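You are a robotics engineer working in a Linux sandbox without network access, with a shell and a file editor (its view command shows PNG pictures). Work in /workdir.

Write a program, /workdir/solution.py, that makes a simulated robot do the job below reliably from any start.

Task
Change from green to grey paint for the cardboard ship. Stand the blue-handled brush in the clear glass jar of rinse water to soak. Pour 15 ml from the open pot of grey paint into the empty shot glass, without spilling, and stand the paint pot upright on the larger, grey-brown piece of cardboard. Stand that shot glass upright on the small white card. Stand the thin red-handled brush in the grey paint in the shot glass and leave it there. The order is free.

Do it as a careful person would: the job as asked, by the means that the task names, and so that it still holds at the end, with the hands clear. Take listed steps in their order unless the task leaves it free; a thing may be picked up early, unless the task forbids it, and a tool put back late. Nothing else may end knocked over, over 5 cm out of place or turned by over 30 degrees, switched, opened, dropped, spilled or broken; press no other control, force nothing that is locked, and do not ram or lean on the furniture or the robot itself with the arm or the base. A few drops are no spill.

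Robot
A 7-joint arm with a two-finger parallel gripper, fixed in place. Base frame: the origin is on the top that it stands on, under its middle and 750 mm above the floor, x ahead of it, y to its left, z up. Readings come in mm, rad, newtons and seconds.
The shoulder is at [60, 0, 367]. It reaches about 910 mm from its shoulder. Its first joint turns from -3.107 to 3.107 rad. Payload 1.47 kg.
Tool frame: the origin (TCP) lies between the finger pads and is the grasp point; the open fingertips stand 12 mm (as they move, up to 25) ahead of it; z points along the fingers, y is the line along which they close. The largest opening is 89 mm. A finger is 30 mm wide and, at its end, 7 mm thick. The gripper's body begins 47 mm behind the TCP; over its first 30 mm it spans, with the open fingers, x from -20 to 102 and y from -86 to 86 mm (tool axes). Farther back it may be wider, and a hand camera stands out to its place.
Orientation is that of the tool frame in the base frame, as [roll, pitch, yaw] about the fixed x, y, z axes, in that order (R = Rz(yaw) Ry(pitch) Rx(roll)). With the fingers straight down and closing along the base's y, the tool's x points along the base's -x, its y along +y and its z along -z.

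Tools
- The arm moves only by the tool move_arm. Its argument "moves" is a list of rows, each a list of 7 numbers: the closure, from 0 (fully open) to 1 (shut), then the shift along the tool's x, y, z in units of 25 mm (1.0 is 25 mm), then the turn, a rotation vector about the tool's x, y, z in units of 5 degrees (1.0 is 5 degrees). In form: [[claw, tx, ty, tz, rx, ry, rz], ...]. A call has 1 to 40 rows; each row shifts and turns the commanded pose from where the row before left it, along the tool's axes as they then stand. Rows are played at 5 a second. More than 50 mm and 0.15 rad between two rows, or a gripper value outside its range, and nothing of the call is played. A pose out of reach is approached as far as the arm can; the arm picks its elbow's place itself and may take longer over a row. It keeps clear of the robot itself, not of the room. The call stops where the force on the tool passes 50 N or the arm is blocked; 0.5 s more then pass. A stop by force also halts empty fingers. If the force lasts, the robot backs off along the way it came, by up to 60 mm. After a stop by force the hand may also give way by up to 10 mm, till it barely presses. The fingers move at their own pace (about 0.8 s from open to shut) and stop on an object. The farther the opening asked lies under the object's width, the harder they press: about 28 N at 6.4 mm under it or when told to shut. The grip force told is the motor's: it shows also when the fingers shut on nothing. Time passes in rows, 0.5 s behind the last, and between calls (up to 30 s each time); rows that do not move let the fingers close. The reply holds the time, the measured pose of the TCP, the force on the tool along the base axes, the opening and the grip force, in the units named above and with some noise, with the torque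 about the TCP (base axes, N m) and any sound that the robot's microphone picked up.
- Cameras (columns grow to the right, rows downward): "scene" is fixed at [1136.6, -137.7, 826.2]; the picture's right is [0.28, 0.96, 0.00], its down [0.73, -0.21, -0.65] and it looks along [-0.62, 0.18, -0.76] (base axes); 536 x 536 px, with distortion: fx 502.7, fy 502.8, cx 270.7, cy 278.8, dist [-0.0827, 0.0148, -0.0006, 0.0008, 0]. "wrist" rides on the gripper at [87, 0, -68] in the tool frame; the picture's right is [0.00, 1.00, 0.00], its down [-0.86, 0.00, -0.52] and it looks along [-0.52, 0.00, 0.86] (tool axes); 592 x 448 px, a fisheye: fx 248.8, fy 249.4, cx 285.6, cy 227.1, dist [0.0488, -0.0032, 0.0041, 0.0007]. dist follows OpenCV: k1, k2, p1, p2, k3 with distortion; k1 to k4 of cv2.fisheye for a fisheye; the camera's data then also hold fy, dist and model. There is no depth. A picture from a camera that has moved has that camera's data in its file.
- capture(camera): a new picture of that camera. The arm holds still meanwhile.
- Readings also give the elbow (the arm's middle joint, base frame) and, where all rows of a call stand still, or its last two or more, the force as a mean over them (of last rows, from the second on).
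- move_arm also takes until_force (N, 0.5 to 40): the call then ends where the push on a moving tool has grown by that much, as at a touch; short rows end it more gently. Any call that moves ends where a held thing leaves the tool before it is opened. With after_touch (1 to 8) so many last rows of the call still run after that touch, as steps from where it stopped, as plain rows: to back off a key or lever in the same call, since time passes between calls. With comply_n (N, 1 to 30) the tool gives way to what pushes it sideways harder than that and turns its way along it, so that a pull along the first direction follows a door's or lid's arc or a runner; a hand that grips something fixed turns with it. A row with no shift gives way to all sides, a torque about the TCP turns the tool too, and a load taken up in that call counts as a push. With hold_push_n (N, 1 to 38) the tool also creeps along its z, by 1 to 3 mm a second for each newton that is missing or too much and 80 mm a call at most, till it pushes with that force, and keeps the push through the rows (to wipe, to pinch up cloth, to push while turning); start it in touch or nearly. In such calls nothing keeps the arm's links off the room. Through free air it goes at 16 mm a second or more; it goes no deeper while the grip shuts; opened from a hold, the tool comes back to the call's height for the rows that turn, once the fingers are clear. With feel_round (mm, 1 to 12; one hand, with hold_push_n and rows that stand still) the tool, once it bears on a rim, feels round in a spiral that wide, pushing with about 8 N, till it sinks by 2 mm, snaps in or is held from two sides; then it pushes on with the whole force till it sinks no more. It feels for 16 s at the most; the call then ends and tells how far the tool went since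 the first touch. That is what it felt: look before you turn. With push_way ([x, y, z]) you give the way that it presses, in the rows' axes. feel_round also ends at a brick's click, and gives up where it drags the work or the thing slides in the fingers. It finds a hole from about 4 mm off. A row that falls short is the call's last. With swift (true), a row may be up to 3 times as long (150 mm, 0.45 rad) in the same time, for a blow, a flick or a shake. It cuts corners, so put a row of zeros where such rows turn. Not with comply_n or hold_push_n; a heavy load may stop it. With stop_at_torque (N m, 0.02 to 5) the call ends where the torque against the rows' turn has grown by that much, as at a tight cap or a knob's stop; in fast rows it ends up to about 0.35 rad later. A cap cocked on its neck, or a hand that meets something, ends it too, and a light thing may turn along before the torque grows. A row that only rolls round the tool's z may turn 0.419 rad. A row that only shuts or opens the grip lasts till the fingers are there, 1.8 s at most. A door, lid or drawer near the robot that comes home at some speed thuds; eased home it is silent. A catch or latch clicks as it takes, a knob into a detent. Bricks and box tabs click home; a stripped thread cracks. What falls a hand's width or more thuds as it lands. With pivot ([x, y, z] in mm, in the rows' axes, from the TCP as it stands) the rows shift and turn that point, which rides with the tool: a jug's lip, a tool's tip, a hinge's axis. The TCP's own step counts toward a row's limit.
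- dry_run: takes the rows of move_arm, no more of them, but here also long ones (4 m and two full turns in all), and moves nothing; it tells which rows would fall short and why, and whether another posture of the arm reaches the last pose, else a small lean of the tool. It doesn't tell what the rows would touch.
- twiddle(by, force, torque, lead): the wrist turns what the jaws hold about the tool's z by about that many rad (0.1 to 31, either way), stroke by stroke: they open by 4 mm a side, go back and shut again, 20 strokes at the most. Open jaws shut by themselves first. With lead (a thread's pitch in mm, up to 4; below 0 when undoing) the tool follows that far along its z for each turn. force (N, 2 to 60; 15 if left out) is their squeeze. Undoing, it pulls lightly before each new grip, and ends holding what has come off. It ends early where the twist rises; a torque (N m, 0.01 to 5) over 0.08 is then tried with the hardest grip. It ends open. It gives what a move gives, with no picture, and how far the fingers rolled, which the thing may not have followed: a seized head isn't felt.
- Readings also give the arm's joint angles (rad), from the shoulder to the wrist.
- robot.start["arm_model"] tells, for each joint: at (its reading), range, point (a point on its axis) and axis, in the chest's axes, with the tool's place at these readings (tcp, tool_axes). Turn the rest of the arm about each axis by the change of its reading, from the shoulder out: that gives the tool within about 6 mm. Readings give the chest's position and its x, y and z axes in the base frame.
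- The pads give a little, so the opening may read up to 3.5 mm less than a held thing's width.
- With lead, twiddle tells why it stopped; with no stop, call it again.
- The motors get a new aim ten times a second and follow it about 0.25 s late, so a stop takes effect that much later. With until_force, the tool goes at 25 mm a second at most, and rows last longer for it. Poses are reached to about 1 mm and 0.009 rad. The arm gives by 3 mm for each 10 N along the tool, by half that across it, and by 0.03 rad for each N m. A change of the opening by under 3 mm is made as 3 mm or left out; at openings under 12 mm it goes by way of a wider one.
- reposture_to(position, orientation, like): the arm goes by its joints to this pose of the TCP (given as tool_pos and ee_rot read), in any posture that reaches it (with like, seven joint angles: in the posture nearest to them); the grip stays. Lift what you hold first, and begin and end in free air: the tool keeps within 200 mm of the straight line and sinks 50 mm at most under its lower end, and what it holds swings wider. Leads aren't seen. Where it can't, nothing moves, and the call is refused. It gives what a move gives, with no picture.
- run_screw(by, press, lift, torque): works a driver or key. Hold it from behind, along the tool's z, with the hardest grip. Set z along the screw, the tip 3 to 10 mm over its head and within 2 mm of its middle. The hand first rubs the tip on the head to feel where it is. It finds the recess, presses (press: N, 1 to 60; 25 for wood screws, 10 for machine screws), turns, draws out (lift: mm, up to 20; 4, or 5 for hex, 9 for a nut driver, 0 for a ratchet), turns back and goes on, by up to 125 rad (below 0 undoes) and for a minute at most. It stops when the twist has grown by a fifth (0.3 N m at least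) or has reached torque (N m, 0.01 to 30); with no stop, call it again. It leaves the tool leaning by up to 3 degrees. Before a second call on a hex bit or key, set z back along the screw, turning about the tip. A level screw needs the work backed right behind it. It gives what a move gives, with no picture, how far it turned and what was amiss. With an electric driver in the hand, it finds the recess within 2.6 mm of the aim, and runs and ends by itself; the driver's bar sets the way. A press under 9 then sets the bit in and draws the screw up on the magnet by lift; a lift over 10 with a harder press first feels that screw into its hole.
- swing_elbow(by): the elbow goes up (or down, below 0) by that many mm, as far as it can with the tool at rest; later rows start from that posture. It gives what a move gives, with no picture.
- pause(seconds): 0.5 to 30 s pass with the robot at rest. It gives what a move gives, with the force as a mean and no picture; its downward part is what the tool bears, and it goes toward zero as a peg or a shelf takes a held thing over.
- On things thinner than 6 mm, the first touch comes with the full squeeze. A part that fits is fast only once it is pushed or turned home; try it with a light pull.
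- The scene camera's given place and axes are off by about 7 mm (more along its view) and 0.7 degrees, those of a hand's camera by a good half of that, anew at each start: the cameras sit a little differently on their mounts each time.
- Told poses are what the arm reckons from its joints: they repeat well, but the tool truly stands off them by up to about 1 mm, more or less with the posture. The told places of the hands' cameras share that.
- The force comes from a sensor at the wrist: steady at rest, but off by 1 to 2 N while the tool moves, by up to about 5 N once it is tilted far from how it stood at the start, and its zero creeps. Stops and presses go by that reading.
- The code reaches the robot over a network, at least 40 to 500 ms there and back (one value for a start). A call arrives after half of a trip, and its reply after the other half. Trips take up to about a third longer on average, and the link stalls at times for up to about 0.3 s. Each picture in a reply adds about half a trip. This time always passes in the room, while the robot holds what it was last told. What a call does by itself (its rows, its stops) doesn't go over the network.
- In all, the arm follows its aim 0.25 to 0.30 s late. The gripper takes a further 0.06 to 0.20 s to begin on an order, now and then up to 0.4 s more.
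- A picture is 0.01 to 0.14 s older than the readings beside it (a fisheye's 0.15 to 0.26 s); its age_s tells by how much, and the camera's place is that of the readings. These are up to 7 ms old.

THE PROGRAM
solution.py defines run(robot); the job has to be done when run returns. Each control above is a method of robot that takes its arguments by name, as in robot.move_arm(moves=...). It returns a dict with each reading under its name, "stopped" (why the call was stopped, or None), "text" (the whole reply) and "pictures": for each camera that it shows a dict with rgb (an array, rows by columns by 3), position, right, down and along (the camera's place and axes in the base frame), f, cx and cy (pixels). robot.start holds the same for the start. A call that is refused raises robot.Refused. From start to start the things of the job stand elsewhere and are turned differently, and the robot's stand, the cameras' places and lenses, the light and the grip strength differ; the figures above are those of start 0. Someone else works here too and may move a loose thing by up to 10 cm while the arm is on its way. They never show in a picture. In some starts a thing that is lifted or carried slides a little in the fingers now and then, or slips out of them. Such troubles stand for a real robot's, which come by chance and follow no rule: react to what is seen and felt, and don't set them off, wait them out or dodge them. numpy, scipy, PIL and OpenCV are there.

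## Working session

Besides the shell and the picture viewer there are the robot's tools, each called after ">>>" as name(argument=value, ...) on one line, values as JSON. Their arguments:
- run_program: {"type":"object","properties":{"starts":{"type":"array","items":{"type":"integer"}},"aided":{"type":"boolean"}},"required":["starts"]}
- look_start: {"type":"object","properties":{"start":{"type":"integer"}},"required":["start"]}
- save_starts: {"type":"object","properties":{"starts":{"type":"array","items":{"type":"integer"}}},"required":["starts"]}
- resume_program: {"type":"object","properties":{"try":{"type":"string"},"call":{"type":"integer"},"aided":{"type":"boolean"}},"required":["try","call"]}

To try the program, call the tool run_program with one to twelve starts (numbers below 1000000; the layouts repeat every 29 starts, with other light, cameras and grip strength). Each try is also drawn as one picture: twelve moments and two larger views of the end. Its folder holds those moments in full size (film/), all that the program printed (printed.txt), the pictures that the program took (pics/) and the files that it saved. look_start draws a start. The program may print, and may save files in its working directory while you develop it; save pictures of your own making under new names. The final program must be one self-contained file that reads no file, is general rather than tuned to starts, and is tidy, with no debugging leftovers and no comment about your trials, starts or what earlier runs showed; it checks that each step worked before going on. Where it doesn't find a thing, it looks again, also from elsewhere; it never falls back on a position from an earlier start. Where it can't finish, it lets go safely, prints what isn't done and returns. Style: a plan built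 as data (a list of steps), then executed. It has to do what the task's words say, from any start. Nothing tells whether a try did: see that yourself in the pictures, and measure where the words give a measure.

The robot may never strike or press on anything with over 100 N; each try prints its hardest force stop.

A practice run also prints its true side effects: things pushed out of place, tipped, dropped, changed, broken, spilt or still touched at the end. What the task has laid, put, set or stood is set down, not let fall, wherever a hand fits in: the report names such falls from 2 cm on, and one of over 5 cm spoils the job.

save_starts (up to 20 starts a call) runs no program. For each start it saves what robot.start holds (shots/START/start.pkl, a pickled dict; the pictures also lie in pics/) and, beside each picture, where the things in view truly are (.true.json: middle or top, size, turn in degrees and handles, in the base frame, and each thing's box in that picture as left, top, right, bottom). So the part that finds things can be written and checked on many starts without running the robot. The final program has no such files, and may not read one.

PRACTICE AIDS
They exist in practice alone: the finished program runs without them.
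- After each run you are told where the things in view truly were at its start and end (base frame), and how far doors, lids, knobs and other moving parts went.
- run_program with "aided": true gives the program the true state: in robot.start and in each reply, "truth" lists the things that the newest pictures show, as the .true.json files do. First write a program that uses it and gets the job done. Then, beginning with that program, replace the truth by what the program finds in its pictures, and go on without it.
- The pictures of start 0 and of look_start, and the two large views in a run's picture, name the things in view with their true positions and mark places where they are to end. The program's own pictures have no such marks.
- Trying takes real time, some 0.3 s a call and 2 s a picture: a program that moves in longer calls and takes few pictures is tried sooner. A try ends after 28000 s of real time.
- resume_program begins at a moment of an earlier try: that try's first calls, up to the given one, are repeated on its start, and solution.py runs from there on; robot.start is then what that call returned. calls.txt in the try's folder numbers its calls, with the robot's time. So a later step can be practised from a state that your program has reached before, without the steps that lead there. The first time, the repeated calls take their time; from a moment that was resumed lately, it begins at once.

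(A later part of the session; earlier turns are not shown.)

```bash
cd /workdir && cat dev/parts/60_plan.py; cat dev/devlog.py
```

```text
# ---------------------------------------------------------------- grips, and ways for the hand

@dataclass
class Grip:
    """How a thing sits in the hand. A thing's own z runs from its foot (a brush's tip) to its top."""
    thing: object
    foot: np.ndarray    # in the tool frame
    axes: np.ndarray    # the thing's axes in the tool frame
    cost: float = 0.0

    def poses(self, foot, axes):
        """Tool poses that give the thing these poses."""
        frame = axes @ self.axes.T
        return foot - frame @ self.foot, frame

    def spheres(self):
        if isinstance(self.thing, Vessel):
            heights, radius = np.array([15.0, 35.0]), self.thing.radius + 4
        else:
            heights, radius = np.linspace(4, self.thing.length, 14), 8.0
        return np.c_[self.foot + heights[:, None] * self.axes[:, 2], np.full(len(heights), radius)]


def make_grip(thing, pitch, height, ahead, cost, flipped=False):
    """The hand pitched down along the thing's x, with the TCP at a height on its axis or short of it."""
    axes = (facing(0, pitch * DEG) @ spun(np.pi * flipped)).T
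    return Grip(thing, axes @ (ahead, 0, -height), axes, cost)


def grips(thing):
    """The grips that suit a thing."""
    if thing is POT:
        return [make_grip(thing, pitch, 30, 0, abs(pitch - 45) * 0.6) for pitch in (38, 45, 52, 59)]
    if thing is GLASS:
        return [make_grip(thing, pitch, height, ahead, 1.2 * ahead + 0.1 * abs(pitch - 50))
                for pitch in (38, 44, 52, 62) for height, ahead in ((40, 0), (45, 6), (48, 11))]
    choice = []
    for pitch, flipped, cost in ((0, False, 0), (12, False, 24), (22, False, 44), (0, True, 30)):
        s, c = np.sin(pitch * DEG), np.cos(pitch * DEG)
        ahead = fingertip(0) * c + PAD * s - thing.radius
        for pinch in thing.pinches:
            height = pinch + fingertip(0) * s - PAD * c * (pitch > 0)
            choice.append(make_grip(thing, pitch, height, ahead, cost + 0.016 * (pinch - thing.pinches[0]) ** 2, flipped))
    return choice


def hand_spheres(width):
    """Spheres (x, y, z, radius) around the hand, in the tool frame; the first eight are the pads."""
    tip, half = fingertip(width), width / 2
    pads = [(x, s * (half + 4.5), tip - z, 8) for x in (-8, 8) for z in (7, 22) for s in (1, -1)]
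    sides = [(0, half + 11, tip - 44, 17), (0, half + 27, tip - 64, 19), (0, 0.4 * half + 50, -72, 18),
             (0, 28, -68, 23), (0, 22, -105, 32), (0, 16, -140, 38), (94, 7, -76, 23)]
    middle = [(-47, 0, -86, 21), (-47, 0, -110, 21), (55, 0, -100, 25), (0, 0, -185, 44), (0, 0, -230, 44), (0, 0, -275, 46)]
    return np.array(pads + [(x, s * y, z, r) for x, y, z, r in sides for s in (1, -1)] + middle)


def spun(angles):
    return turn(np.asarray(angles, float)[..., None] * UP)


def leaning(towards, lean):
    return turn(np.asarray(lean, float)[..., None] * level(towards + np.pi / 2))


def sequence(*poses):
    """Stacks the poses of many candidate ways: places (ways, poses, 3) and frames (ways, poses, 3, 3)."""
    places, frames = zip(*poses)
    return np.stack(places, 1), np.stack(frames, 1)


def only(ways):
    """The poses of a single way."""
    return list(zip(ways[0][0], ways[1][0]))


def pick_ways(grip, place, choices):
    """Straight in along the fingers, or slanting inwards near the robot's own foot.

    A choice is the hand's heading for a vessel, and its roll for a brush."""
    thing, foot, axes = grip.thing, place.centre, spun(choices[:, 0])
    if isinstance(thing, Brush):
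        foot = at(foot + thing.length / 2 * level(place.heading), thing.radius)
        axes = spun(place.heading + np.pi) @ turn([0, np.pi / 2, 0]) @ axes
    p, frame = grip.poses(foot, axes)
    back = -120 * frame[:, :, 2] + np.maximum(240 - span(p), 0)[:, None] * level(bearing(p))
    return sequence(*[(p + share * back, frame) for share in (1, 2 / 3, 1 / 3, 0)])


def place_ways(grip, place, choices):
    """From where the spot is in sight, over it and down. A choice is a heading and an offset from the spot."""
    heading = choices[:, 0]
    p, frame = grip.poses(place.centre + choices[:, 1:] @ np.eye(2, 3), spun(heading))
    return sequence((p - 90 * level(heading) + 130 * UP, frame), (p + 70 * UP, frame), (p + 25 * UP, frame), (p, frame))


def pour_pose(grip, glass, heading, tilt):
    """The pot's lip just past the middle of the glass, as low as the pot's side lets it come."""
    s, c = np.sin(tilt), np.cos(tilt)
    bulge, overlap = POT.radius - LIP, GLASS.radius + PAST
    rise = np.minimum((overlap + bulge * c) * c / np.maximum(s, 0.01), POT.top * c + 4 * (1 - s)) + bulge * s + 6
    axes = spun(heading) @ turn([0, tilt, 0])
    lip = glass.centre + (GLASS.top + rise) * UP + PAST * level(heading)
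    return grip.poses(lip - axes @ (LIP, 0, POT.top), axes)


def pour_ways(grip, glass, choices):
    heading = choices[:, 0]
    p, frame = pour_pose(grip, glass, heading, 0.0)
    return sequence((p - 70 * level(heading) + 40 * UP, frame),
                    *[pour_pose(grip, glass, heading, tilt * DEG) for tilt in (0, 30, 50, 70, 90)])


def aimed(frame, sight, target, height):
    """The tool's places from which the camera, at a height over the target, has it in a direction of the tool frame."""
    way = (frame @ np.asarray(sight)[..., None])[..., 0]
    return target + way * (height / way[:, 2])[:, None] - frame @ MOUNT


def stand_ways(grip, vessel, place, choices):
    """From where the vessel is in sight, over it, tip first down to the floor, over towards the rim, and away.

    A choice is a heading, the way to lean, and the side of the fingers on which the vessel is seen."""
    heading, towards, side = choices.T
    depth, inward = vessel.top - vessel.floor, -level(towards)
    floor = place.centre + vessel.floor * UP
    steep = leaning(towards, STEEP) @ spun(heading)
    entry = floor + 0.5 * depth * np.tan(STEEP) * inward
    over = entry + (depth + 25) * UP
    lean, below = (STEEP, 1.2) if grip.axes[0, 2] > 0 else (55 * DEG, 0.0)
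    p, frame = grip.poses(over, leaning(heading, lean) @ spun(heading))
    sight = side[:, None] * (0, 0.65, 0) + (-below, 0, 1)
    lookout = aimed(frame, sight, place.centre, (p + frame @ MOUNT)[:, 2] + 15), frame
    out, gap = vessel.floor_radius - 8, vessel.mouth - 8
    p, frame = grip.poses(floor + out * inward, leaning(towards, np.arctan2(out + gap, depth)) @ spun(heading))
    return sequence(lookout, grip.poses(over, steep), grip.poses(entry, steep), (p, frame), (p - 70 * frame[:, :, 2], frame))


def combinations(*values):
    return np.stack(np.meshgrid(*values), -1).reshape(-1, len(values))


def clearances(chain, tree, p, frame, q, spheres):
    """For each pose, the least gap between the obstacles and the spheres or the forearm."""
    joints = chain.forward(q)[2]
    arm = np.stack([joints[:, 5] + share * (joints[:, 3] - joints[:, 5]) for share in (0, 0.25, 0.5)], 1)
    centres = np.concatenate([p[:, None] + spheres[:, :3] @ np.swapaxes(frame, 1, 2), arm], 1)
    radii = np.r_[spheres[:, 3], 62, 52, 52]
    gaps = tree.query(centres, distance_upper_bound=115)[0] - radii
    over = centres[:, 8:, 2] - radii[8:]
    return np.minimum(gaps.min(1), 2 * over.min(1))


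def strain(chain, q, miss):
    """The cost of postures that are stretched, folded or twisted."""
    spare = REACH - np.linalg.norm(chain.forward(q)[2][:, 5] - SHOULDER, axis=1)
    excess = np.maximum(np.abs(q) - (3.0, 2.0, 0.2, 2.5, 2.0, 2.4, 2.7), 0)
    return (1000 * (miss > 1) + 300 * (spare < 2) + 0.12 * np.maximum(18 - spare, 0) ** 2
            + excess @ (0, 0, 15, 25, 20, 20, 25) + 300 * np.maximum(q[:, 3] - 3.04, 0))


def crowding(gap, wanted=30):
    return 0.04 * np.maximum(wanted - gap, 0) ** 2 + 12 * np.maximum(6 - gap, 0)


@dataclass
class Way:
    cost: float
    gap: float
    choice: np.ndarray
    start: tuple        # the pose in which it begins
    q: np.ndarray       # and the posture


class Planner:
    """Chooses grips and ways that the arm can reach and that keep clear of things."""

    def __init__(self, arm, desk):
        self.arm, self.chain, self.desk = arm, arm.chain, desk
        self.failed = []    # where ways began that did not work

    def best(self, ways, choices, costs, tree, width, load=None):
        """The cheapest of the candidate ways, each tried with the wrist bent either way."""
        places, frames, choices, costs = (np.concatenate([value, value]) for value in (*ways, choices, costs))
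        q = self.chain.seed(places[:, 0], frames[:, 0], np.repeat((1, -1), len(costs) // 2))
        spheres, postures, worst, gap = hand_spheres(width), [], 0, np.inf
        for p, frame in zip(np.swapaxes(places, 0, 1), np.swapaxes(frames, 0, 1)):
            q, miss = self.chain.solve(p, frame, q, 14 if postures else 30)
            worst = np.maximum(worst, strain(self.chain, q, miss))
            carried = spheres if postures or not load else np.vstack([spheres, load.spheres()])
            gap = np.minimum(gap, clearances(self.chain, tree, p, frame, q, carried))
            postures.append(q)
        swing = np.abs(np.diff(postures, axis=0)).max((0, 2))
        total = (costs + worst + crowding(gap) + 20 * np.maximum(swing - 0.7, 0)
                 + 0.7 * np.abs(postures[0] - self.arm.q)[:, 4:].sum(1))
        for start in self.failed:
            total += 15 * (np.linalg.norm(places[:, 0] - start, axis=1) < 30)
        k = np.argmin(total)
        return Way(total[k], gap[k], choices[k:k + 1], (places[k, 0], frames[k, 0]), postures[0][k])

    @staticmethod
    def headings(place, step):
        return bearing(place.centre) + np.arange(-(150 // step), 150 // step + 1) * step * DEG

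    @staticmethod
    def slant(place, headings):
        return 2 * (headings - bearing(place.centre)) ** 2

    def pick(self, grip):
        thing = grip.thing
        place = self.desk.places[thing]
        if isinstance(thing, Vessel):
            choices = self.headings(place, 7)[:, None]
            costs = self.slant(place, choices[:, 0])
        else:
            choices = np.array([[0], [5], [-5], [10], [-10]]) * DEG
            costs = 0.4 * (choices[:, 0] / DEG) ** 2
        return self.best(pick_ways(grip, place, choices), choices, costs, self.desk.obstacles(thing), thing.gape)

    def place(self, grip, place, sheet=None):
        """On a sheet, the vessel may stand off the middle as long as it stays well inside."""
        offsets = np.zeros((1, 2))
        if sheet:
            room = np.array([sheet.length, sheet.width]) / 2 - 27
            offsets = (combinations((-1, -0.5, 0, 0.5, 1), (-1, 0, 1)) * room) @ spun(place.heading)[:2, :2].T
        headings = self.headings(place, 10)
        choices = np.c_[np.repeat(headings, len(offsets)), np.tile(offsets, (len(headings), 1))]
        costs = self.slant(place, choices[:, 0]) + 0.7 * np.hypot(choices[:, 1], choices[:, 2])
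        tree = self.desk.obstacles(grip.thing)
        costs += 3 * crowding(tree.query(place.centre + choices[:, 1:] @ np.eye(2, 3) + 10 * UP)[0] - grip.thing.radius, 20)
        return self.best(place_ways(grip, place, choices), choices, costs, tree, grip.thing.gape)

    def pour(self, grip, glass):
        choices = self.headings(glass, 7)[:, None]
        return self.best(pour_ways(grip, glass, choices), choices, self.slant(glass, choices[:, 0]),
                         self.desk.obstacles(POT, GLASS), 2 * POT.radius)

    def stand(self, grip, vessel):
        """The brush is to lean away from whatever the hand has yet to get at."""
        brush, place = grip.thing, self.desk.places[vessel]
        choices = combinations(self.headings(place, 20), bearing(place.centre) + np.arange(0, 360, 45) * DEG, (1, -1))
        costs = self.slant(place, choices[:, 0])
        handles = [np.linspace(*resting(brush, vessel, place, towards), 8)[4:] for towards in choices[:, 1]]
        costs += crowding(self.desk.obstacles(brush, vessel).query(handles)[0].min(1), 45)
        for other in (RED, BLUE, GLASS, JAR):
            if other not in (brush, vessel) and not self.desk.standing:
                apart = np.linalg.norm((handles - self.desk.places[other].centre)[..., :2], axis=-1).min(1)
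                costs += 0.15 * np.maximum(220 - apart, 0)
        return self.best(stand_ways(grip, vessel, place, choices), choices, costs, self.desk.obstacles(brush), RELEASE, grip)

    def viewpoint(self, centre, grip):
        """A pose from which the camera has the place in the free part of its picture."""
        choices = combinations(self.headings(Sighting(centre, 0.0, 1.0), 30), np.array([50, 65, 80]) * DEG, (250, 310, 370))
        heading, pitch, height = choices.T
        frame, sight = facing(heading, pitch), (-0.2, 0, 1)
        if grip and isinstance(grip.thing, Vessel):
            frame = spun(heading) @ grip.axes.T
        elif grip:
            frame, sight = facing(heading, pitch / 2), (-0.7, 0.6, 1)
        p = aimed(frame, sight, centre, height)
        costs = 2 * (heading - bearing(centre)) ** 2 + 0.05 * height + 10 * (1 + frame[:, 2] @ unit(np.array(sight)))
        return self.best(sequence((p, frame), (p - 30 * UP, frame)), choices, costs,
                         self.desk.obstacles(*([grip.thing] if grip else [])), OPENING, grip)

    def route(self, way, grip):
        """Postures that lead up, across and down to the start of a way, no higher than is needed."""
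        arm, chain = self.arm, self.chain
        spheres = np.vstack([hand_spheres(arm.width)] + ([grip.spheres()] if grip else []))
        tree = self.desk.obstacles(*([grip.thing] if grip else []))
        upright = grip.axes[:, 2] if grip and isinstance(grip.thing, Vessel) else None
        heights = np.arange(100, 501, 40)
        poses = np.array([arm.p, way.start[0]]), np.array([arm.frame, way.start[1]])
        ladder = [np.array([arm.q, way.q])]
        for height in heights:
            raised = np.c_[poses[0][:, :2], np.maximum(poses[0][:, 2], height)]
            ladder.append(chain.solve(raised, poses[1], ladder[-1], 8)[0])
        ups, downs = np.swapaxes(ladder, 0, 1)
        best, least = None, np.inf
        for k, band in enumerate(chain.bands(ups[1:], downs[1:], upright)):
            q = np.linspace(band[:-1], band[1:], 3, endpoint=False).reshape(-1, 7)
            p, frames, _, _ = chain.forward(q)
            lowest = (p[:, None, 2] + frames[:, 2] @ spheres[:, :3].T - spheres[:, 3]).min()
            tilt = 0 if upright is None else np.arccos(min(1, (frames @ upright)[:, 2].min())) / DEG
            cost = (crowding(clearances(chain, tree, p, frames, q, spheres).min() - 15, 40) + 0.03 * heights[k]
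                    + 0.5 * max(JAR.top + 10 - lowest, 0) + 0.2 * tilt ** 2 + 200 * max(q[:, 3].max() - 2.85, 0))
            if cost < least:
                best, least, info = np.vstack([ups[:k + 1], band, downs[k::-1]]), cost, (heights[k], round(cost), round(tilt))
        print('route', *info, end=' ')
        return best

    def grip(self, thing, *uses):
        """The grip that serves best for picking the thing up and for all that follows, and its cost."""
        rated = sorted(((grip.cost + self.pick(grip).cost, grip) for grip in grips(thing)), key=lambda pair: pair[0])
        best, least = None, np.inf
        for cost, grip in rated:
            for use in uses:
                cost += use(grip).cost if cost < least else 0
            if cost < least:
                best, least = grip, cost
        return best, least

    def pouring_place(self, pot_grip):
        """Where the glass is, if it can be poured into there, or else a free spot on the bare desk."""
        here = self.desk.places[GLASS]
        staying = self.pour(pot_grip, here).cost
        if staying < 20:
            return here
        spots = self.desk.grid[::3, ::3][ndimage.binary_erosion(self.desk.top, iterations=9)[::3, ::3]]
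        spots = spots[(span(spots) > 400) & (span(spots) < 640)]
        room = np.minimum.reduce([self.desk.obstacles(GLASS).query(spots + 10 * UP)[0] - 20]
                                 + [outside(sheet, self.desk.places[sheet], spots) + 25 for sheet in (CARD, CARDBOARD)])
        order = np.argsort(0.03 * np.linalg.norm(spots - here.centre, axis=1) - np.minimum(room, 110))
        glass_grip, rated = grips(GLASS)[3], [(staying, here)]
        for k in order[:40:4]:
            spot = Sighting(spots[k], 0.0, 1.0)
            rated.append((10 + crowding(room[k] - 20) + self.pour(pot_grip, spot).cost + self.place(glass_grip, spot).cost, spot))
        return min(rated, key=lambda pair: pair[0])[1]


def resting(brush, vessel, place, towards, share=1.0):
    """The two ends of a brush that leans in a vessel, by a share of the most that it can."""
    out = (vessel.floor_radius + vessel.mouth - 6) * share
    rim = place.centre + vessel.top * UP + (vessel.mouth - 3) * level(towards)
    tip = rim - out * level(towards) - (vessel.top - vessel.floor) * UP
    return tip, tip + brush.length * unit(rim - tip)



# ---- development logging
import pickle, time, sys, traceback
import builtins
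_OUT = open('dev.txt', 'w')
def print(*a, **k): builtins.print(*a, **k, file=_OUT, flush=True)
LOG = []; TAG = ['']; TRUTH = {}
def _wrap(robot):
    class W:
        start = robot.start; Refused = robot.Refused; calls = 0
        def __getattr__(s, name):
            f = getattr(robot, name)
            def g(**k):
                r = f(**k); W.calls += 1
                if isinstance(r, dict):
                    if 'tool_pos' in r: W.last = r
                    for t in r.get('truth') or []:
                        old = TRUTH.get(t['name']); TRUTH[t['name']] = t
                    W.trace.append(dict(n=W.calls, name=name, tag=TAG[0], truth=r.get('truth'), **{a: r.get(a) for a in ('clock','tool_pos','ee_rot','gripper_width','force','stopped','joint angles')}))
                    if r.get('stopped') and 'as was asked' not in r['stopped']: print('  [stop]', W.calls, r['stopped'])
                    if name == 'capture':
                        l = W.last
                        LOG.append(dict(pic=list(r['pictures'].values())[0], p=np.array(l['tool_pos'], float), R=Rotation.from_euler('xyz', l['ee_rot']).as_matrix(), w=l['gripper_width'], truth=r.get('truth'), q=l['joint angles'], tag=sys._getframe(2).f_code.co_name + '/' + sys._getframe(3).f_code.co_name, n=W.calls))
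                return r
            return g
    W.last = robot.start; W.trace = []
    return W()
_run = run
def run(robot):
    w = _wrap(robot); t0 = time.process_time()
    try: _run(w)
    except Exception as e: builtins.print('EXC', repr(e), [f'{f.name}:{f.lineno}' for f in traceback.extract_tb(e.__traceback__)[2:]])
    builtins.print(' | '.join(x.strip() for x in open('dev.txt') if x.startswith(('  the ', '  no ', 'NOT', 'Done'))))
    builtins.print('cpu', round(time.process_time() - t0), 'calls', w.calls, 'pics', len(LOG))
    pickle.dump(dict(log=LOG, start=robot.start, trace=w.trace), open('log.pkl', 'wb'))
NAME={POT:'grey paint pot',GLASS:'empty shot glass',JAR:'rinse jar',CARD:'white name card',CARDBOARD:'cardboard test panel',RED:'round paint brush',BLUE:'flat paint brush'}
def DEV(thing, place):
    t = TRUTH.get(NAME[thing])
    return '' if t is None else f"err {(place.centre[:2] - t['centre'][:2]).round(1)}"
def DEVG(job):
    g, a = job.grip, job.arm; t = TRUTH.get(NAME[g.thing])
    if t is None: return ''
    axis = a.frame @ g.axes[:, 2]; mid = a.p + a.frame @ g.foot + axis * (g.thing.top if isinstance(g.thing, Vessel) else g.thing.length) / 2
    tilt = np.arccos(axis[2]) / DEG; tilt = tilt if isinstance(g.thing, Vessel) else abs(90 - tilt)
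    return f"inhand {((t['centre'] - mid) @ a.frame).round(1)} tilt {t['tilt']} vs {tilt:.0f}"
```

```bash
cd /workdir && ls runs/022_start26; cat runs/022_start26/dev.txt | cut -c1-220
```

```text
calls.txt
dev.txt
film
film.png
log.pkl
pics
printed.txt
solution.py
find the things on the desk
  scores [0.68, 0.79, 0.47, 0.73, 0.64, np.float64(0.83), np.float64(0.84)]
have the shot glass where it can be poured into
  way 1 63 [ 0.9  0.8 -0.   1.8  0.  -0.1 -0. ] route 100 3 0 0.02
  spot shot glass 0.83 1.2 err [0.  1.6]
  spot shot glass 0.75 0.9 err [0.6 0.9]
  grip 42.0 [-0.1  0.1  0.5] inhand [-0.7  0.6  0.1] tilt 0 vs 0 0
  seat [-1.8  0.  -0.3] 0.32 42.0 inhand [ 0.9  0.2 -0.8] tilt 0 vs 0
  way 5 27 [ 0.4  0.2 -0.   2.4 -1.2  0.7  2.2] route 300 9 0 0.01
  seat [-3.9  0.  -0.6] 0.33 42.0 inhand [ 2.2  0.4 -0.3] tilt 2 vs 0
  touch True [ 0.6  0.2 -1.3] inhand [ 2.7  0.2 -0.9] tilt 2 vs 0
  spot shot glass 0.85 1.4 err [1.2 1.2]
pour 15 ml of grey paint into the shot glass
  way 1 67 [ 1.2  0.5 -0.1  2.2 -1.8  0.5  2.5] route 180 5 0 0.0
  spot grey paint pot 0.5 1.4 err [0.7 1.4]
  spot grey paint pot 0.56 0.6 err [1.2 1.1]
  grip 42.4 [-0.3 -0.1 -0.2] inhand [-0.2  0.1 -0.5] tilt 1 vs 0 0
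  seat [ 0.3  0.  -0.3] 0.35 42.4 inhand [-0.8  0.   0.1] tilt 1 vs 0
  way 6 34 [ 0.5  0.7 -0.   1.8 -0.8  1.1  2.4] route 220 7 0 0.03
  seat [-7.5  0.  -4.5] 0.18 42.4 inhand [0.3 0.6 3.1] tilt 9 vs 0
  spot shot glass 0.84 0.1 err [1.1 1.2]
  seat [-9.9  0.  -2.1] 0.27 42.4 inhand [2.6 0.1 1.5] tilt 26 vs 35
  spot shot glass 0.86 1.2 err [0.5 0.1]
  poured 50.0 0.0 0.04
  seat [-9.9  0.  -2.4] 0.26 42.4 inhand [ 2.6 -0.3  1.7] tilt 26 vs 35
  spot shot glass 0.74 0.2 err [0.4 0.1]
  poured 60.0 0.0 0.04
  seat [-10.5   0.   -2.1] 0.25 42.4 inhand [ 2.2 -0.2  1.2] tilt 26 vs 35
  spot shot glass 0.81 1.5 err [-0.8 -0.4]
  poured 70.0 0.0 0.04
  seat [-10.8   0.   -2.1] 0.23 42.4 inhand [ 2.9 -0.1  0.4] tilt 26 vs 35
  spot shot glass 0.68 1.5 err [-0.3 -0.5]
  poured 80.0 8.7 0.35
  seat [-10.8   0.   -2.1] 0.23 42.4 inhand [ 2.5 -0.1  0.7] tilt 26 vs 35
  spot shot glass 0.74 5.9 err [-0.4  0.2]
  poured 84.4 11.6 0.33
  seat [-10.5   0.   -2.1] 0.22 42.4 inhand [3.2 0.1 1.6] tilt 26 vs 35
  spot shot glass 0.42 29.8 err [20.1 41.8]
  the shot glass has moved
  way 8 28 [-0.4  0.6  0.   1.9  1.   1.  -2.4] route 500 337 0 0.01
  seat [-11.1   0.   -1.5] 0.21 42.4 inhand [ 3.3 -0.4  0.7] tilt 9 vs 0
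  spot shot glass 0.42 48.3 err [-23.6 -11.5]
  way 3 29 [-0.5  0.5  0.   2.1  1.   1.  -2.4] route 180 6 0 0.02
  seat [-10.5   0.   -1.8] 0.21 42.4 inhand [2.7 0.3 1. ] tilt 9 vs 0
  spot shot glass 0.37 49.3 err [-25.3 -10.6]
  way 42 6 [-0.4  0.2  0.   2.6  1.8  0.6 -2.6] route 220 7 0 0.02
  seat [-11.1   0.   -1.5] 0.19 42.4 inhand [4.3 0.2 0.3] tilt 9 vs 0
  spot shot glass 0.35 59.7 err [  0.8 -43.2]
  way 182 -5 [-0.7  0.6  0.   1.9  0.7  1.2 -2.5] route 380 12 0 0.01
  seat [-9.6  0.  -2.4] 0.2 42.4 inhand [2.6 1.  0.9] tilt 9 vs 0
  spot shot glass 0.37 57.5 err [ 35.3 -23. ]
  the shot glass is not where the hand expects it
  way 37 15 [-0.6  0.3  0.   2.4  1.6  0.6 -2.5] route 420 13 0 0.04
  seat [-11.4   0.   -1.2] 0.2 42.4 inhand [ 4.7 -0.6 -0.2] tilt 9 vs 0
  spot shot glass 0.37 58.8 err [-34.1  24.2]
  way 257 -9 [-0.6  0.4  0.2  3.  -0.2 -1.  -0.2] route 340 24 6   refused it found no way there; nothing moved
0.03
  seat [-12.3   0.   -0.3] 0.19 42.4 inhand [ 5.8  0.2 -0.6] tilt 9 vs 0
  spot shot glass 0.27 28.8 err [53.6 -6.6]
  way 20 76 [ 0.5  0.3 -0.   2.4 -1.   1.   2.6] route 300 9 0 0.02
  seat [-11.1   0.   -1.5] 0.17 42.4 inhand [ 3.7  0.  -0.3] tilt 9 vs 0
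  spot shot glass 0.38 145.4 err [-111.2  -92.9]
  way 27 18 [ 0.4  0.2 -0.   2.5 -0.8  1.   2.7] route 180 5 0 0.04
  seat [-10.8   0.   -2.1] 0.19 42.4 inhand [ 3.8 -0.4  1.3] tilt 9 vs 0
  spot shot glass 0.57 147.1 err [ -22.5 -171.1]
  way 17 19 [-0.1  0.3 -0.   2.3 -0.8  1.1  2.7] route 220 7 0 0.07
  seat [-9.9  0.  -2.4] 0.2 42.4 inhand [2.7 0.2 1.1] tilt 9 vs 0
  spot shot glass 0.32 146.0 err [  40.5 -155.9]
  the shot glass is not where the hand expects it
  way 238 -8 [-0.8  0.5 -0.   2.8  0.  -0.9  0. ] route 380 11 0 0.02
  seat [-11.1   0.   -0.9] 0.21 42.4 inhand [ 4.2  0.5 -0.3] tilt 9 vs 0
  spot shot glass 0.37 103.7 err [-79.9 -58.3]
  way 10 45 [-0.5  0.5 -0.   2.7  1.1 -0.8  0. ] route 140 12 0 0.01
  seat [-11.4   0.   -1.2] 0.2 42.4 inhand [ 4.3 -0.2  0.1] tilt 9 vs 0
  spot shot glass 0.31 46.8 err [-21.5  15.8]
  way 12 27 [-0.5  0.2 -0.   2.5 -1.3  0.8  2.6] route 340 19 5   refused it found no way there; nothing moved
0.02
  seat [-10.2   0.   -2.4] 0.18 42.4 inhand [ 3.5 -0.2  1.2] tilt 9 vs 0
  spot shot glass 0.36 50.0 err [25.9  8.7]
  way 8 27 [-0.4  0.2 -0.   2.5 -1.3  0.8  2.6] route 220 7 0 0.03
  seat [-10.5   0.   -1.8] 0.18 42.4 inhand [ 3.2 -0.1  1.1] tilt 9 vs 0
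  spot shot glass 0.36 49.2 err [23.9 12.2]
  the shot glass is not where the hand expects it
  way 29 10 [-0.3  0.1 -0.   2.6 -1.4  0.8  2.6] route 220 7 0 0.01
  seat [-10.5   0.   -1.5] 0.17 42.4 inhand [3.2 0.2 0.8] tilt 9 vs 0
  spot shot glass 0.38 107.5 err [ -55.2 -119.8]
  way 14 29 [-0.6  0.2 -0.   2.6 -1.6  0.7  2.6] route 260 8 0 0.03
  seat [-10.2   0.   -1.8] 0.21 42.4 inhand [ 4.  -0.5  0.8] tilt 9 vs 0
  spot shot glass 0.33 48.3 err [-19.2  21.7]
  way 12 53 [-0.5  0.1 -0.   2.6 -1.4  0.8  2.6] route 220 7 0 0.03
  seat [-9.9  0.  -2.4] 0.18 42.4 inhand [ 3.4 -0.4  1.4] tilt 9 vs 0
  spot shot glass 0.42 55.8 err [ -5.6 -80. ]
  way 14 29 [-0.7  0.2 -0.   2.6 -1.6  0.7  2.6] route 220 7 0 0.06
  seat [-9.9  0.  -1.5] 0.2 42.4 inhand [2.6 0.8 1. ] tilt 9 vs 0
  spot shot glass 0.36 47.4 err [-18.2  22. ]
  the shot glass is not where the hand expects it
  way 9 38 [-0.5  0.2 -0.   2.6 -1.3  0.8  2.6] route 220 7 0 0.01
  seat [-9.   0.  -3.3] 0.19 42.4 inhand [2.1 0.6 2.5] tilt 9 vs 0
  spot shot glass 0.42 50.0 err [ -0.5 -71.6]
  way 14 67 [-1.7  0.5  0.   2.7 -1.  -0.8 -0.1] route 260 8 0   [stop] 192 the force on the tool passed its limit at 50 N (the readings are from after the stop); the commanded pose is now the measured one
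  the arm was stopped (the force on the tool passed its limit at 50 N (the readings are from after the stop); the commanded pose is now the measured one)
  way 18 43 [-0.7  0.5 -0.   2.9  0.5 -1.   0.1] route 380 288 13   [stop] 195 the force on the tool passed its limit at 54 N (the readings are from after the stop); the commanded pose is now the measured one
  the arm was stopped (the force on the tool passed its limit at 54 N (the readings are from after the stop); the commanded pose is now the measured one)
  way 19 34 [-1.5  0.9  0.1  1.3  0.3  1.6 -2.6] route 500 15 0   [stop] 198 the force on the tool passed its limit at 58 N (the readings are from after the stop); the commanded pose is now the measured one
  the arm was stopped (the force on the tool passed its limit at 58 N (the readings are from after the stop); the commanded pose is now the measured one)
  way 1 75 [ 0.7  0.6  0.   2.5 -0.5 -0.7  0. ] route 300 591 1   [stop] 200 the force on the tool passed its limit at 65 N (the readings are from after the stop); the commanded pose is now the measured one
  the arm was stopped (the force on the tool passed its limit at 65 N (the readings are from after the stop); the commanded pose is now the measured one)
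  way 2 48 [ 1.2  0.6 -0.   2.5  0.5 -0.7 -0. ] route 260 562 0   [stop] 202 the force on the tool passed its limit at 50 N (the readings are from after the stop); the commanded pose is now the measured one
  the arm was stopped (the force on the tool passed its limit at 50 N (the readings are from after the stop); the commanded pose is now the measured one)
  way 3 71 [ 0.4  0.8  0.   1.9 -1.7 -0.7  0.7] route 300 497 10   [stop] 204 the force on the tool passed its limit at 50 N (the readings are from after the stop); the commanded pose is now the measured one
  the arm was stopped (the force on the tool passed its limit at 50 N (the readings are from after the stop); the commanded pose is now the measured one)
  way 4 76 [ 1.3  0.5 -0.   2.1 -1.6  0.6  2.4] route 420 371 0 0.05
  touch True [-0.1  0.2  2.8] inhand [ 2.1 -0.6  3.1] tilt 8 vs 0
  way 15 99 [ 1.2 -0.2 -0.   2.4 -0.1  0.9  0.7] route 100 3 0 0.02
NOT DONE: pour 15 ml of grey paint into the shot glass
NOT DONE: stand the paint pot on the cardboard
NOT DONE: stand the shot glass on the white card
NOT DONE: stand the blue brush in the rinse jar
NOT DONE: stand the red brush in the shot glass
NOT DONE: take the hand away
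```

```bash
cd /workdir/dev && cat show.py t_trace.py; python t_trace.py 022_start26 | head -60; cat ../runs/022_start26/printed.txt | head -30; python show.py 022_start26 3 1 16 17 18 19 20 21 22 23 24
```

```text
from data import *
D=pickle.load(open(glob.glob(f'/workdir/runs/{sys.argv[1]}*/log.pkl')[0],'rb')); L=D['log']
if len(sys.argv)==2: print([(i,l['tag'].split('/')[1] if l['tag'].startswith('look/') else l['tag'],l['n']) for i,l in enumerate(L)][13:])
else:
    idx=[int(a) for a in sys.argv[4:]]; mont([bgr(L[i]['pic']['rgb']) for i in idx],int(sys.argv[2]),'/workdir/view/a.png',float(sys.argv[3]),idx)
from data import *
def events(f):
    D=pickle.load(open(f,'rb')); last={}; print('==',f.split('/')[-2])
    held=None; rel=None; names=set(NAME.values())
    for t in D['trace']:
        if t['tool_pos'] is None: continue
        p=np.array(t['tool_pos']); R=Rotation.from_euler('xyz',t['ee_rot']).as_matrix(); w=t['gripper_width']
        if t['stopped'] and 'as was asked' not in t['stopped']: print('   stop',t['n'],t['clock'],t['stopped'][:110])
        seen={x['name']:x for x in t['truth'] or []}
        near=[(np.linalg.norm(np.array(x['centre'])-p),k) for k,x in seen.items() if k in names and 'card' not in k and ((40<w<46 and 'brush' not in k and np.linalg.norm(np.array(x['centre'])-p)<50) or (2<w<12 and 'brush' in k and np.linalg.norm(np.array(x['centre'])-p)<100))]
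        h=min(near)[1] if near else (held if held not in seen and (40<w<46 or 2<w<12) else None)
        if h!=held: rel=None
        for k,x in seen.items():
            c=np.array(x['centre'])
            if k==h:
                r=(c-p)@R
                if rel is not None and np.linalg.norm(r-rel)>2.2: print('   slide',t['n'],t['clock'],t['name'],k,rel.round(1),'->',r.round(1),'w',w,'z',p[2],'tilt',x['tilt'])
                if rel is None or np.linalg.norm(r-rel)>2.2: rel=r
            elif k in last and np.linalg.norm(c-last[k][0])>4 and not (k==held and t['name']=='move_arm' and np.linalg.norm(c-last[k][0])<25):
                print('   moved',t['n'],t['clock'],t['name'],k,last[k][0],last[k][1],'->',c,x.get('yaw'),'tilt',x['tilt'],'d',np.linalg.norm(c-last[k][0]).round(),'tcp',last[k][3].round(),np.linalg.norm(last[k][3]-last[k][0]).round(),'->',p.round(),np.linalg.norm(p-last[k][0]).round(),'last seen',last[k][2],'w',w)
            last[k]=(c,x.get('yaw'),t['n'],p)
        held=h
for r in sys.argv[1:]:
    for f in sorted(glob.glob(f'/workdir/runs/{r}*/log.pkl')): events(f)
== 022_start26
   slide 65 143.2 reposture_to grey paint pot [-3.7  0.1  3.1] -> [-7.9 -0.4  2.3] w 42.4 z 220.2 tilt 5
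   slide 66 145.5 reposture_to grey paint pot [-7.9 -0.4  2.3] -> [-11.2  -0.1   2.8] w 42.4 z 219.9 tilt 9
   moved 78 187.2 move_arm empty shot glass [584.  16.  25.] -123.0 -> [589.  12.  25.] -124.0 tilt 0 d 6.0 tcp [580.  26.  94.] 70.0 -> [582.  26.  94.] 70.0 last seen 76 w 42.4
   moved 80 195.3 move_arm empty shot glass [589.  12.  25.] -124.0 -> [591. -10.  58.] -141.0 tilt 39 d 40.0 tcp [582.  26.  94.] 71.0 -> [588.  23.  94.] 70.0 last seen 78 w 42.4
   moved 82 199.0 move_arm empty shot glass [591. -10.  58.] -141.0 -> [616. -11.  86.] -161.0 tilt 74 d 38.0 tcp [588.  23.  94.] 49.0 -> [611.  37.  97.] 64.0 last seen 80 w 42.4
   moved 84 203.2 reposture_to empty shot glass [616. -10.  86.] -161.0 -> [616. -10. 329.] -161.0 tilt 74 d 243.0 tcp [611.  37.  96.] 48.0 -> [610.  37. 339.] 257.0 last seen 83 w 42.4
   moved 85 204.7 reposture_to empty shot glass [616. -10. 329.] -161.0 -> [616. -11. 489.] -161.0 tilt 74 d 160.0 tcp [610.  37. 339.] 48.0 -> [610.  36. 499.] 176.0 last seen 84 w 42.4
   moved 86 206.5 reposture_to empty shot glass [616. -11. 489.] -161.0 -> [787.   6. 489.] -123.0 tilt 74 d 172.0 tcp [610.  36. 499.] 49.0 -> [754.  40. 499.] 148.0 last seen 85 w 42.4
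   moved 87 208.9 reposture_to empty shot glass [787.   6. 489.] -123.0 -> [848.  23. 490.] -102.0 tilt 74 d 63.0 tcp [754.  40. 499.] 49.0 -> [805.  42. 500.] 41.0 last seen 86 w 42.4
   moved 88 210.5 reposture_to empty shot glass [848.  23. 490.] -102.0 -> [870.   6. 491.] -87.0 tilt 74 d 28.0 tcp [805.  42. 500.] 48.0 -> [823.  13. 501.] 29.0 last seen 87 w 42.4
   moved 89 212.4 reposture_to empty shot glass [870.   6. 491.] -87.0 -> [852. -30. 489.] -62.0 tilt 71 d 40.0 tcp [823.  13. 501.] 49.0 -> [805. -41. 500.] 81.0 last seen 88 w 42.4
   moved 90 214.0 reposture_to empty shot glass [852. -30. 489.] -62.0 -> [809. -41. 488.] -45.0 tilt 70 d 44.0 tcp [805. -41. 500.] 49.0 -> [767. -64. 500.] 93.0 last seen 89 w 42.4
   moved 91 216.0 reposture_to empty shot glass [809. -41. 488.] -45.0 -> [602.   7. 488.] 1.0 tilt 70 d 212.0 tcp [767. -64. 500.] 50.0 -> [590. -40. 500.] 220.0 last seen 90 w 42.4
   moved 92 217.4 reposture_to empty shot glass [602.   7. 488.] 1.0 -> [603.   8. 289.] 1.0 tilt 70 d 199.0 tcp [590. -40. 500.] 50.0 -> [590. -39. 301.] 193.0 last seen 91 w 42.4
   moved 93 218.8 reposture_to empty shot glass [603.   8. 289.] 1.0 -> [603.   7. 124.] 1.0 tilt 70 d 165.0 tcp [590. -39. 301.] 50.0 -> [590. -39. 136.] 161.0 last seen 92 w 42.4
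   moved 95 222.2 reposture_to empty shot glass [603.   7. 124.] 1.0 -> [602.   7. 168.] 1.0 tilt 70 d 44.0 tcp [590. -39. 136.] 50.0 -> [588. -40. 180.] 74.0 last seen 93 w 42.4
   moved 96 223.3 reposture_to empty shot glass [602.   7. 168.] 1.0 -> [570. -28. 169.] -3.0 tilt 70 d 47.0 tcp [588. -40. 180.] 50.0 -> [553. -74. 181.] 96.0 last seen 95 w 42.4
   moved 97 224.5 reposture_to empty shot glass [570. -28. 169.] -3.0 -> [569. -28. 125.] -3.0 tilt 70 d 44.0 tcp [553. -74. 181.] 50.0 -> [553. -74. 137.] 59.0 last seen 96 w 42.4
   moved 99 227.6 reposture_to empty shot glass [569. -28. 125.] -3.0 -> [569. -29. 209.] -2.0 tilt 70 d 84.0 tcp [553. -74. 137.] 50.0 -> [553. -75. 220.] 108.0 last seen 97 w 42.4
   moved 100 230.2 reposture_to empty shot glass [569. -29. 209.] -2.0 -> [521. -52. 207.] -42.0 tilt 70 d 53.0 tcp [553. -75. 220.] 50.0 -> [479. -77. 219.] 102.0 last seen 99 w 42.4
   moved 101 231.8 reposture_to empty shot glass [521. -52. 207.] -42.0 -> [521. -52. 124.] -42.0 tilt 70 d 83.0 tcp [479. -77. 219.] 50.0 -> [480. -77. 136.] 86.0 last seen 100 w 42.4
   moved 103 235.5 reposture_to empty shot glass [521. -52. 124.] -42.0 -> [522. -51. 248.] -42.0 tilt 70 d 124.0 tcp [480. -77. 136.] 50.0 -> [480. -77. 260.] 144.0 last seen 101 w 42.4
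   moved 104 237.1 reposture_to empty shot glass [522. -51. 248.] -42.0 -> [521. -51. 368.] -42.0 tilt 70 d 120.0 tcp [480. -77. 260.] 51.0 -> [480. -77. 380.] 141.0 last seen 103 w 42.4
   moved 105 239.9 reposture_to empty shot glass [521. -51. 368.] -42.0 -> [ 516. -119.  368.] 7.0 tilt 70 d 68.0 tcp [480. -77. 380.] 50.0 -> [ 508. -167.  380.] 117.0 last seen 104 w 42.4
   moved 106 242.3 reposture_to empty shot glass [ 516. -119.  368.] 7.0 -> [ 517. -120.  125.] 7.0 tilt 70 d 243.0 tcp [ 508. -167.  380.] 50.0 -> [ 508. -168.  137.] 236.0 last seen 105 w 42.4
   moved 109 246.8 reposture_to empty shot glass [ 517. -120.  125.] 7.0 -> [ 517. -120.  289.] 7.0 tilt 70 d 164.0 tcp [ 508. -168.  137.] 50.0 -> [ 508. -168.  300.] 182.0 last seen 108 w 42.4
   moved 110 248.9 reposture_to empty shot glass [ 517. -120.  289.] 7.0 -> [ 516. -120.  408.] 7.0 tilt 70 d 119.0 tcp [ 508. -168.  300.] 50.0 -> [ 508. -168.  419.] 139.0 last seen 109 w 42.4
   moved 111 251.6 reposture_to empty shot glass [ 516. -120.  408.] 7.0 -> [ 528. -153.  408.] -46.0 tilt 70 d 35.0 tcp [ 508. -168.  419.] 50.0 -> [ 484. -176.  420.] 65.0 last seen 110 w 42.4
   moved 112 253.2 reposture_to empty shot glass [ 528. -153.  408.] -46.0 -> [ 528. -154.  248.] -46.0 tilt 70 d 160.0 tcp [ 484. -176.  420.] 50.0 -> [ 484. -176.  259.] 157.0 last seen 111 w 42.4
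   moved 113 254.8 reposture_to empty shot glass [ 528. -154.  248.] -46.0 -> [ 529. -154.  123.] -46.0 tilt 70 d 125.0 tcp [ 484. -176.  259.] 50.0 -> [ 485. -176.  135.] 123.0 last seen 112 w 42.4
   moved 115 258.2 reposture_to empty shot glass [ 529. -154.  123.] -46.0 -> [ 528. -154.  208.] -46.0 tilt 70 d 85.0 tcp [ 485. -176.  135.] 50.0 -> [ 485. -176.  220.] 109.0 last seen 113 w 42.4
   moved 116 259.7 reposture_to empty shot glass [ 528. -154.  208.] -46.0 -> [ 529. -154.  329.] -46.0 tilt 70 d 121.0 tcp [ 485. -176.  220.] 50.0 -> [ 485. -176.  340.] 141.0 last seen 115 w 42.4
   moved 117 261.7 reposture_to empty shot glass [ 529. -154.  329.] -46.0 -> [ 453. -367.  328.] -105.0 tilt 70 d 226.0 tcp [ 485. -176.  340.] 50.0 -> [ 412. -341.  340.] 221.0 last seen 116 w 42.4
   moved 118 264.6 reposture_to empty shot glass [ 453. -367.  328.] -105.0 -> [ 515. -336.  328.] -112.0 tilt 70 d 69.0 tcp [ 412. -341.  340.] 50.0 -> [ 477. -305.  340.] 67.0 last seen 117 w 42.4
   moved 119 266.5 reposture_to empty shot glass [ 515. -336.  328.] -112.0 -> [ 473. -382.  328.] -132.0 tilt 70 d 62.0 tcp [ 477. -305.  340.] 50.0 -> [ 448. -340.  340.] 68.0 last seen 118 w 42.4
   moved 120 269.9 move_arm empty shot glass [ 473. -382.  328.] -132.0 -> [ 504. -105.  322.] -66.0 tilt 68 d 279.0 tcp [ 448. -340.  340.] 50.0 -> [ 456. -111.  336.] 272.0 last seen 119 w 42.4
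   moved 121 271.2 reposture_to empty shot glass [ 504. -105.  322.] -66.0 -> [ 470. -125.  328.] -82.0 tilt 70 d 40.0 tcp [ 456. -111.  336.] 50.0 -> [ 421. -118.  340.] 86.0 last seen 120 w 42.4
   moved 122 272.8 reposture_to empty shot glass [ 470. -125.  328.] -82.0 -> [ 469. -125.  288.] -82.0 tilt 70 d 40.0 tcp [ 421. -118.  340.] 51.0 -> [ 421. -117.  300.] 57.0 last seen 121 w 42.4
   moved 123 274.6 reposture_to empty shot glass [ 469. -125.  288.] -82.0 -> [ 470. -125.  248.] -82.0 tilt 70 d 40.0 tcp [ 421. -117.  300.] 50.0 -> [ 422. -117.  260.] 56.0 last seen 122 w 42.4
   moved 124 276.2 reposture_to empty shot glass [ 470. -125.  248.] -82.0 -> [ 470. -125.  208.] -82.0 tilt 70 d 40.0 tcp [ 422. -117.  260.] 51.0 -> [ 421. -118.  220.] 57.0 last seen 123 w 42.4
   moved 125 277.9 reposture_to empty shot glass [ 470. -125.  208.] -82.0 -> [ 470. -125.  125.] -82.0 tilt 70 d 83.0 tcp [ 421. -118.  220.] 51.0 -> [ 421. -118.  137.] 86.0 last seen 124 w 42.4
   moved 127 281.4 reposture_to empty shot glass [ 470. -125.  125.] -82.0 -> [ 469. -126.  208.] -82.0 tilt 70 d 83.0 tcp [ 421. -118.  137.] 51.0 -> [ 421. -118.  220.] 108.0 last seen 125 w 42.4
   moved 128 283.1 reposture_to empty shot glass [ 469. -126.  208.] -82.0 -> [ 470. -126.  248.] -82.0 tilt 70 d 40.0 tcp [ 421. -118.  220.] 50.0 -> [ 421. -118.  260.] 71.0 last seen 127 w 42.4
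   moved 129 284.9 reposture_to empty shot glass [ 470. -126.  248.] -82.0 -> [ 470. -126.  289.] -82.0 tilt 70 d 41.0 tcp [ 421. -118.  260.] 51.0 -> [ 421. -118.  300.] 72.0 last seen 128 w 42.4
   moved 130 286.7 reposture_to empty shot glass [ 470. -126.  289.] -82.0 -> [ 531. -140.  288.] -108.0 tilt 70 d 63.0 tcp [ 421. -118.  300.] 50.0 -> [ 491. -112.  300.] 27.0 last seen 129 w 42.4
   moved 131 288.9 reposture_to empty shot glass [ 531. -140.  288.] -108.0 -> [465.  -1. 288.] -148.0 tilt 70 d 154.0 tcp [ 491. -112.  300.] 50.0 -> [453.  46. 300.] 202.0 last seen 130 w 42.4
   moved 132 290.4 reposture_to empty shot glass [465.  -1. 288.] -148.0 -> [466.  -2. 129.] -149.0 tilt 70 d 159.0 tcp [453.  46. 300.] 50.0 -> [454.  45. 141.] 154.0 last seen 131 w 42.4
   moved 134 293.4 reposture_to empty shot glass [466.  -2. 129.] -149.0 -> [466.  -2. 168.] -149.0 tilt 70 d 39.0 tcp [454.  45. 141.] 50.0 -> [454.  45. 181.] 71.0 last seen 132 w 42.4
   moved 135 294.8 reposture_to empty shot glass [466.  -2. 168.] -149.0 -> [360. -70. 168.] -174.0 tilt 70 d 126.0 tcp [454.  45. 181.] 50.0 -> [369. -22. 180.] 100.0 last seen 134 w 42.4
   moved 136 296.1 reposture_to empty shot glass [360. -70. 168.] -174.0 -> [360. -70. 124.] -174.0 tilt 70 d 44.0 tcp [369. -22. 180.] 50.0 -> [370. -22. 136.] 58.0 last seen 135 w 42.4
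   moved 138 299.3 reposture_to empty shot glass [360. -70. 124.] -174.0 -> [360. -70. 208.] -174.0 tilt 70 d 84.0 tcp [370. -22. 136.] 50.0 -> [370. -22. 220.] 107.0 last seen 136 w 42.4
   moved 139 301.1 reposture_to empty shot glass [360. -70. 208.] -174.0 -> [ 353. -221.  208.] 163.0 tilt 70 d 151.0 tcp [370. -22. 220.] 50.0 -> [ 380. -180.  220.] 113.0 last seen 138 w 42.4
   moved 140 302.4 reposture_to empty shot glass [ 353. -221.  208.] 163.0 -> [ 352. -221.  124.] 163.0 tilt 70 d 84.0 tcp [ 380. -180.  220.] 51.0 -> [ 380. -180.  136.] 87.0 last seen 139 w 42.4
   moved 143 307.2 reposture_to empty shot glass [ 353. -220.  124.] 163.0 -> [ 353. -220.  248.] 163.0 tilt 70 d 124.0 tcp [ 380. -180.  136.] 50.0 -> [ 380. -180.  261.] 145.0 last seen 142 w 42.4
   moved 144 308.5 reposture_to empty shot glass [ 353. -220.  248.] 163.0 -> [ 353. -220.  369.] 163.0 tilt 70 d 121.0 tcp [ 380. -180.  261.] 50.0 -> [ 380. -179.  381.] 141.0 last seen 143 w 42.4
   moved 145 310.5 reposture_to empty shot glass [ 353. -220.  369.] 163.0 -> [ 465. -283.  368.] -143.0 tilt 69 d 129.0 tcp [ 380. -179.  381.] 50.0 -> [ 448. -237.  380.] 97.0 last seen 144 w 42.4
   moved 146 312.3 reposture_to empty shot glass [ 465. -283.  368.] -143.0 -> [ 480. -260.  368.] -118.0 tilt 70 d 27.0 tcp [ 448. -237.  380.] 51.0 -> [ 445. -225.  380.] 62.0 last seen 145 w 42.4
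   moved 147 314.4 reposture_to empty shot glass [ 480. -260.  368.] -118.0 -> [ 377. -356.  368.] -121.0 tilt 70 d 141.0 tcp [ 445. -225.  380.] 51.0 -> [ 344. -320.  381.] 149.0 last seen 146 w 42.4
   moved 148 316.1 reposture_to empty shot glass [ 377. -356.  368.] -121.0 -> [ 377. -356.  247.] -121.0 tilt 70 d 121.0 tcp [ 344. -320.  381.] 51.0 -> [ 344. -320.  260.] 119.0 last seen 147 w 42.4
the shot glass has moved | the shot glass is not where the hand expects it | the shot glass is not where the hand expects it | the shot glass is not where the hand expects it | the shot glass is not where the hand expects it | the arm was stopped (the force on the tool passed its limit at 50 N (the readings are from after the stop); the commanded pose is now the measured one) | the arm was stopped (the force on the tool passed its limit at 54 N (the readings are from after the stop); the commanded pose is now the measured one) | the arm was stopped (the force on the tool passed its limit at 58 N (the readings are from after the stop); the commanded pose is now the measured one) | the arm was stopped (the force on the tool passed its limit at 65 N (the readings are from after the stop); the commanded pose is now the measured one) | the arm was stopped (the force on the tool passed its limit at 50 N (the readings are from after the stop); the commanded pose is now the measured one) | the arm was stopped (the force on the tool passed its limit at 50 N (the readings are from after the stop); the commanded pose is now the measured one) | NOT DONE: pour 15 ml of grey paint into the shot glass | NOT DONE: stand the paint pot on the cardboard | NOT DONE: stand the shot glass on the white card | NOT DONE: stand the blue brush in the rinse jar | NOT DONE: stand the red brush in the shot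 glass | NOT DONE: take the hand away
cpu 103 calls 219 pics 46Exception ignored on flushing sys.stdout:
BrokenPipeError: [Errno 32] Broken pipe
```

View /workdir/runs/022_start26/film.png

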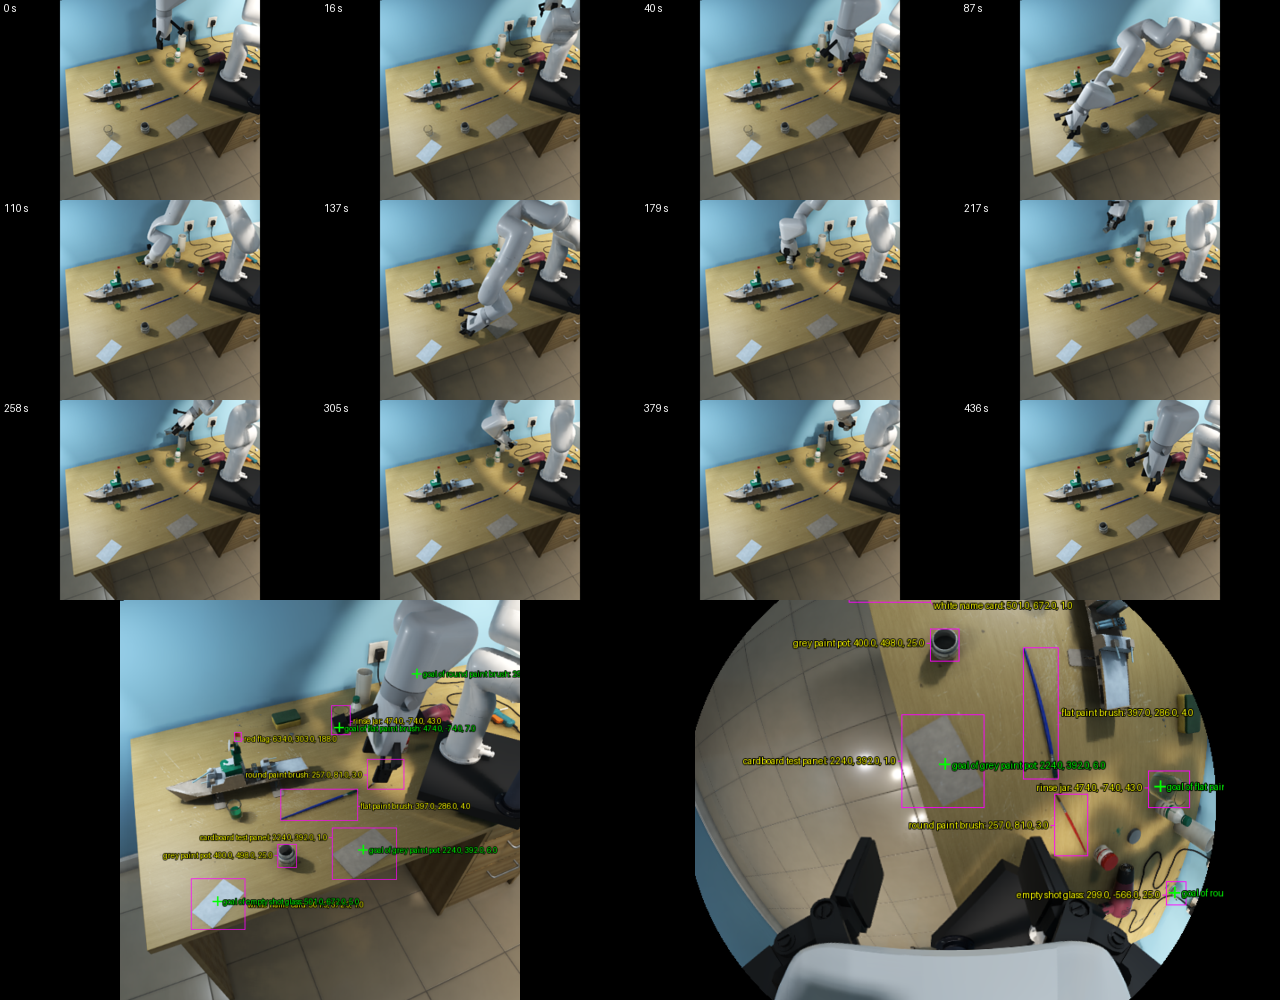

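```bash
cd /workdir/dev && python show.py 022_start26; python show.py 022_start26 2 1 22 25 26 27
```

```text
[(13, 'come_to', 34), (14, 'take', 36), (15, 'take', 40), (16, 'ready_glass', 45), (17, 'set_down', 51), (18, 'come_to', 57), (19, 'take', 59), (20, 'take', 63), (21, 'come_to', 68), (22, 'gauge', 71), (23, 'gauge', 73), (24, 'gauge', 75), (25, 'gauge', 77), (26, 'gauge', 79), (27, 'gauge', 81), (28, 'come_to', 94), (29, 'come_to', 98), (30, 'come_to', 102), (31, 'come_to', 107), (32, 'come_to', 114), (33, 'come_to', 126), (34, 'search', 133), (35, 'come_to', 137), (36, 'come_to', 141), (37, 'come_to', 150), (38, 'come_to', 152), (39, 'come_to', 163), (40, 'come_to', 167), (41, 'come_to', 172), (42, 'come_to', 176), (43, 'come_to', 180), (44, 'come_to', 184), (45, 'come_to', 189)]
```

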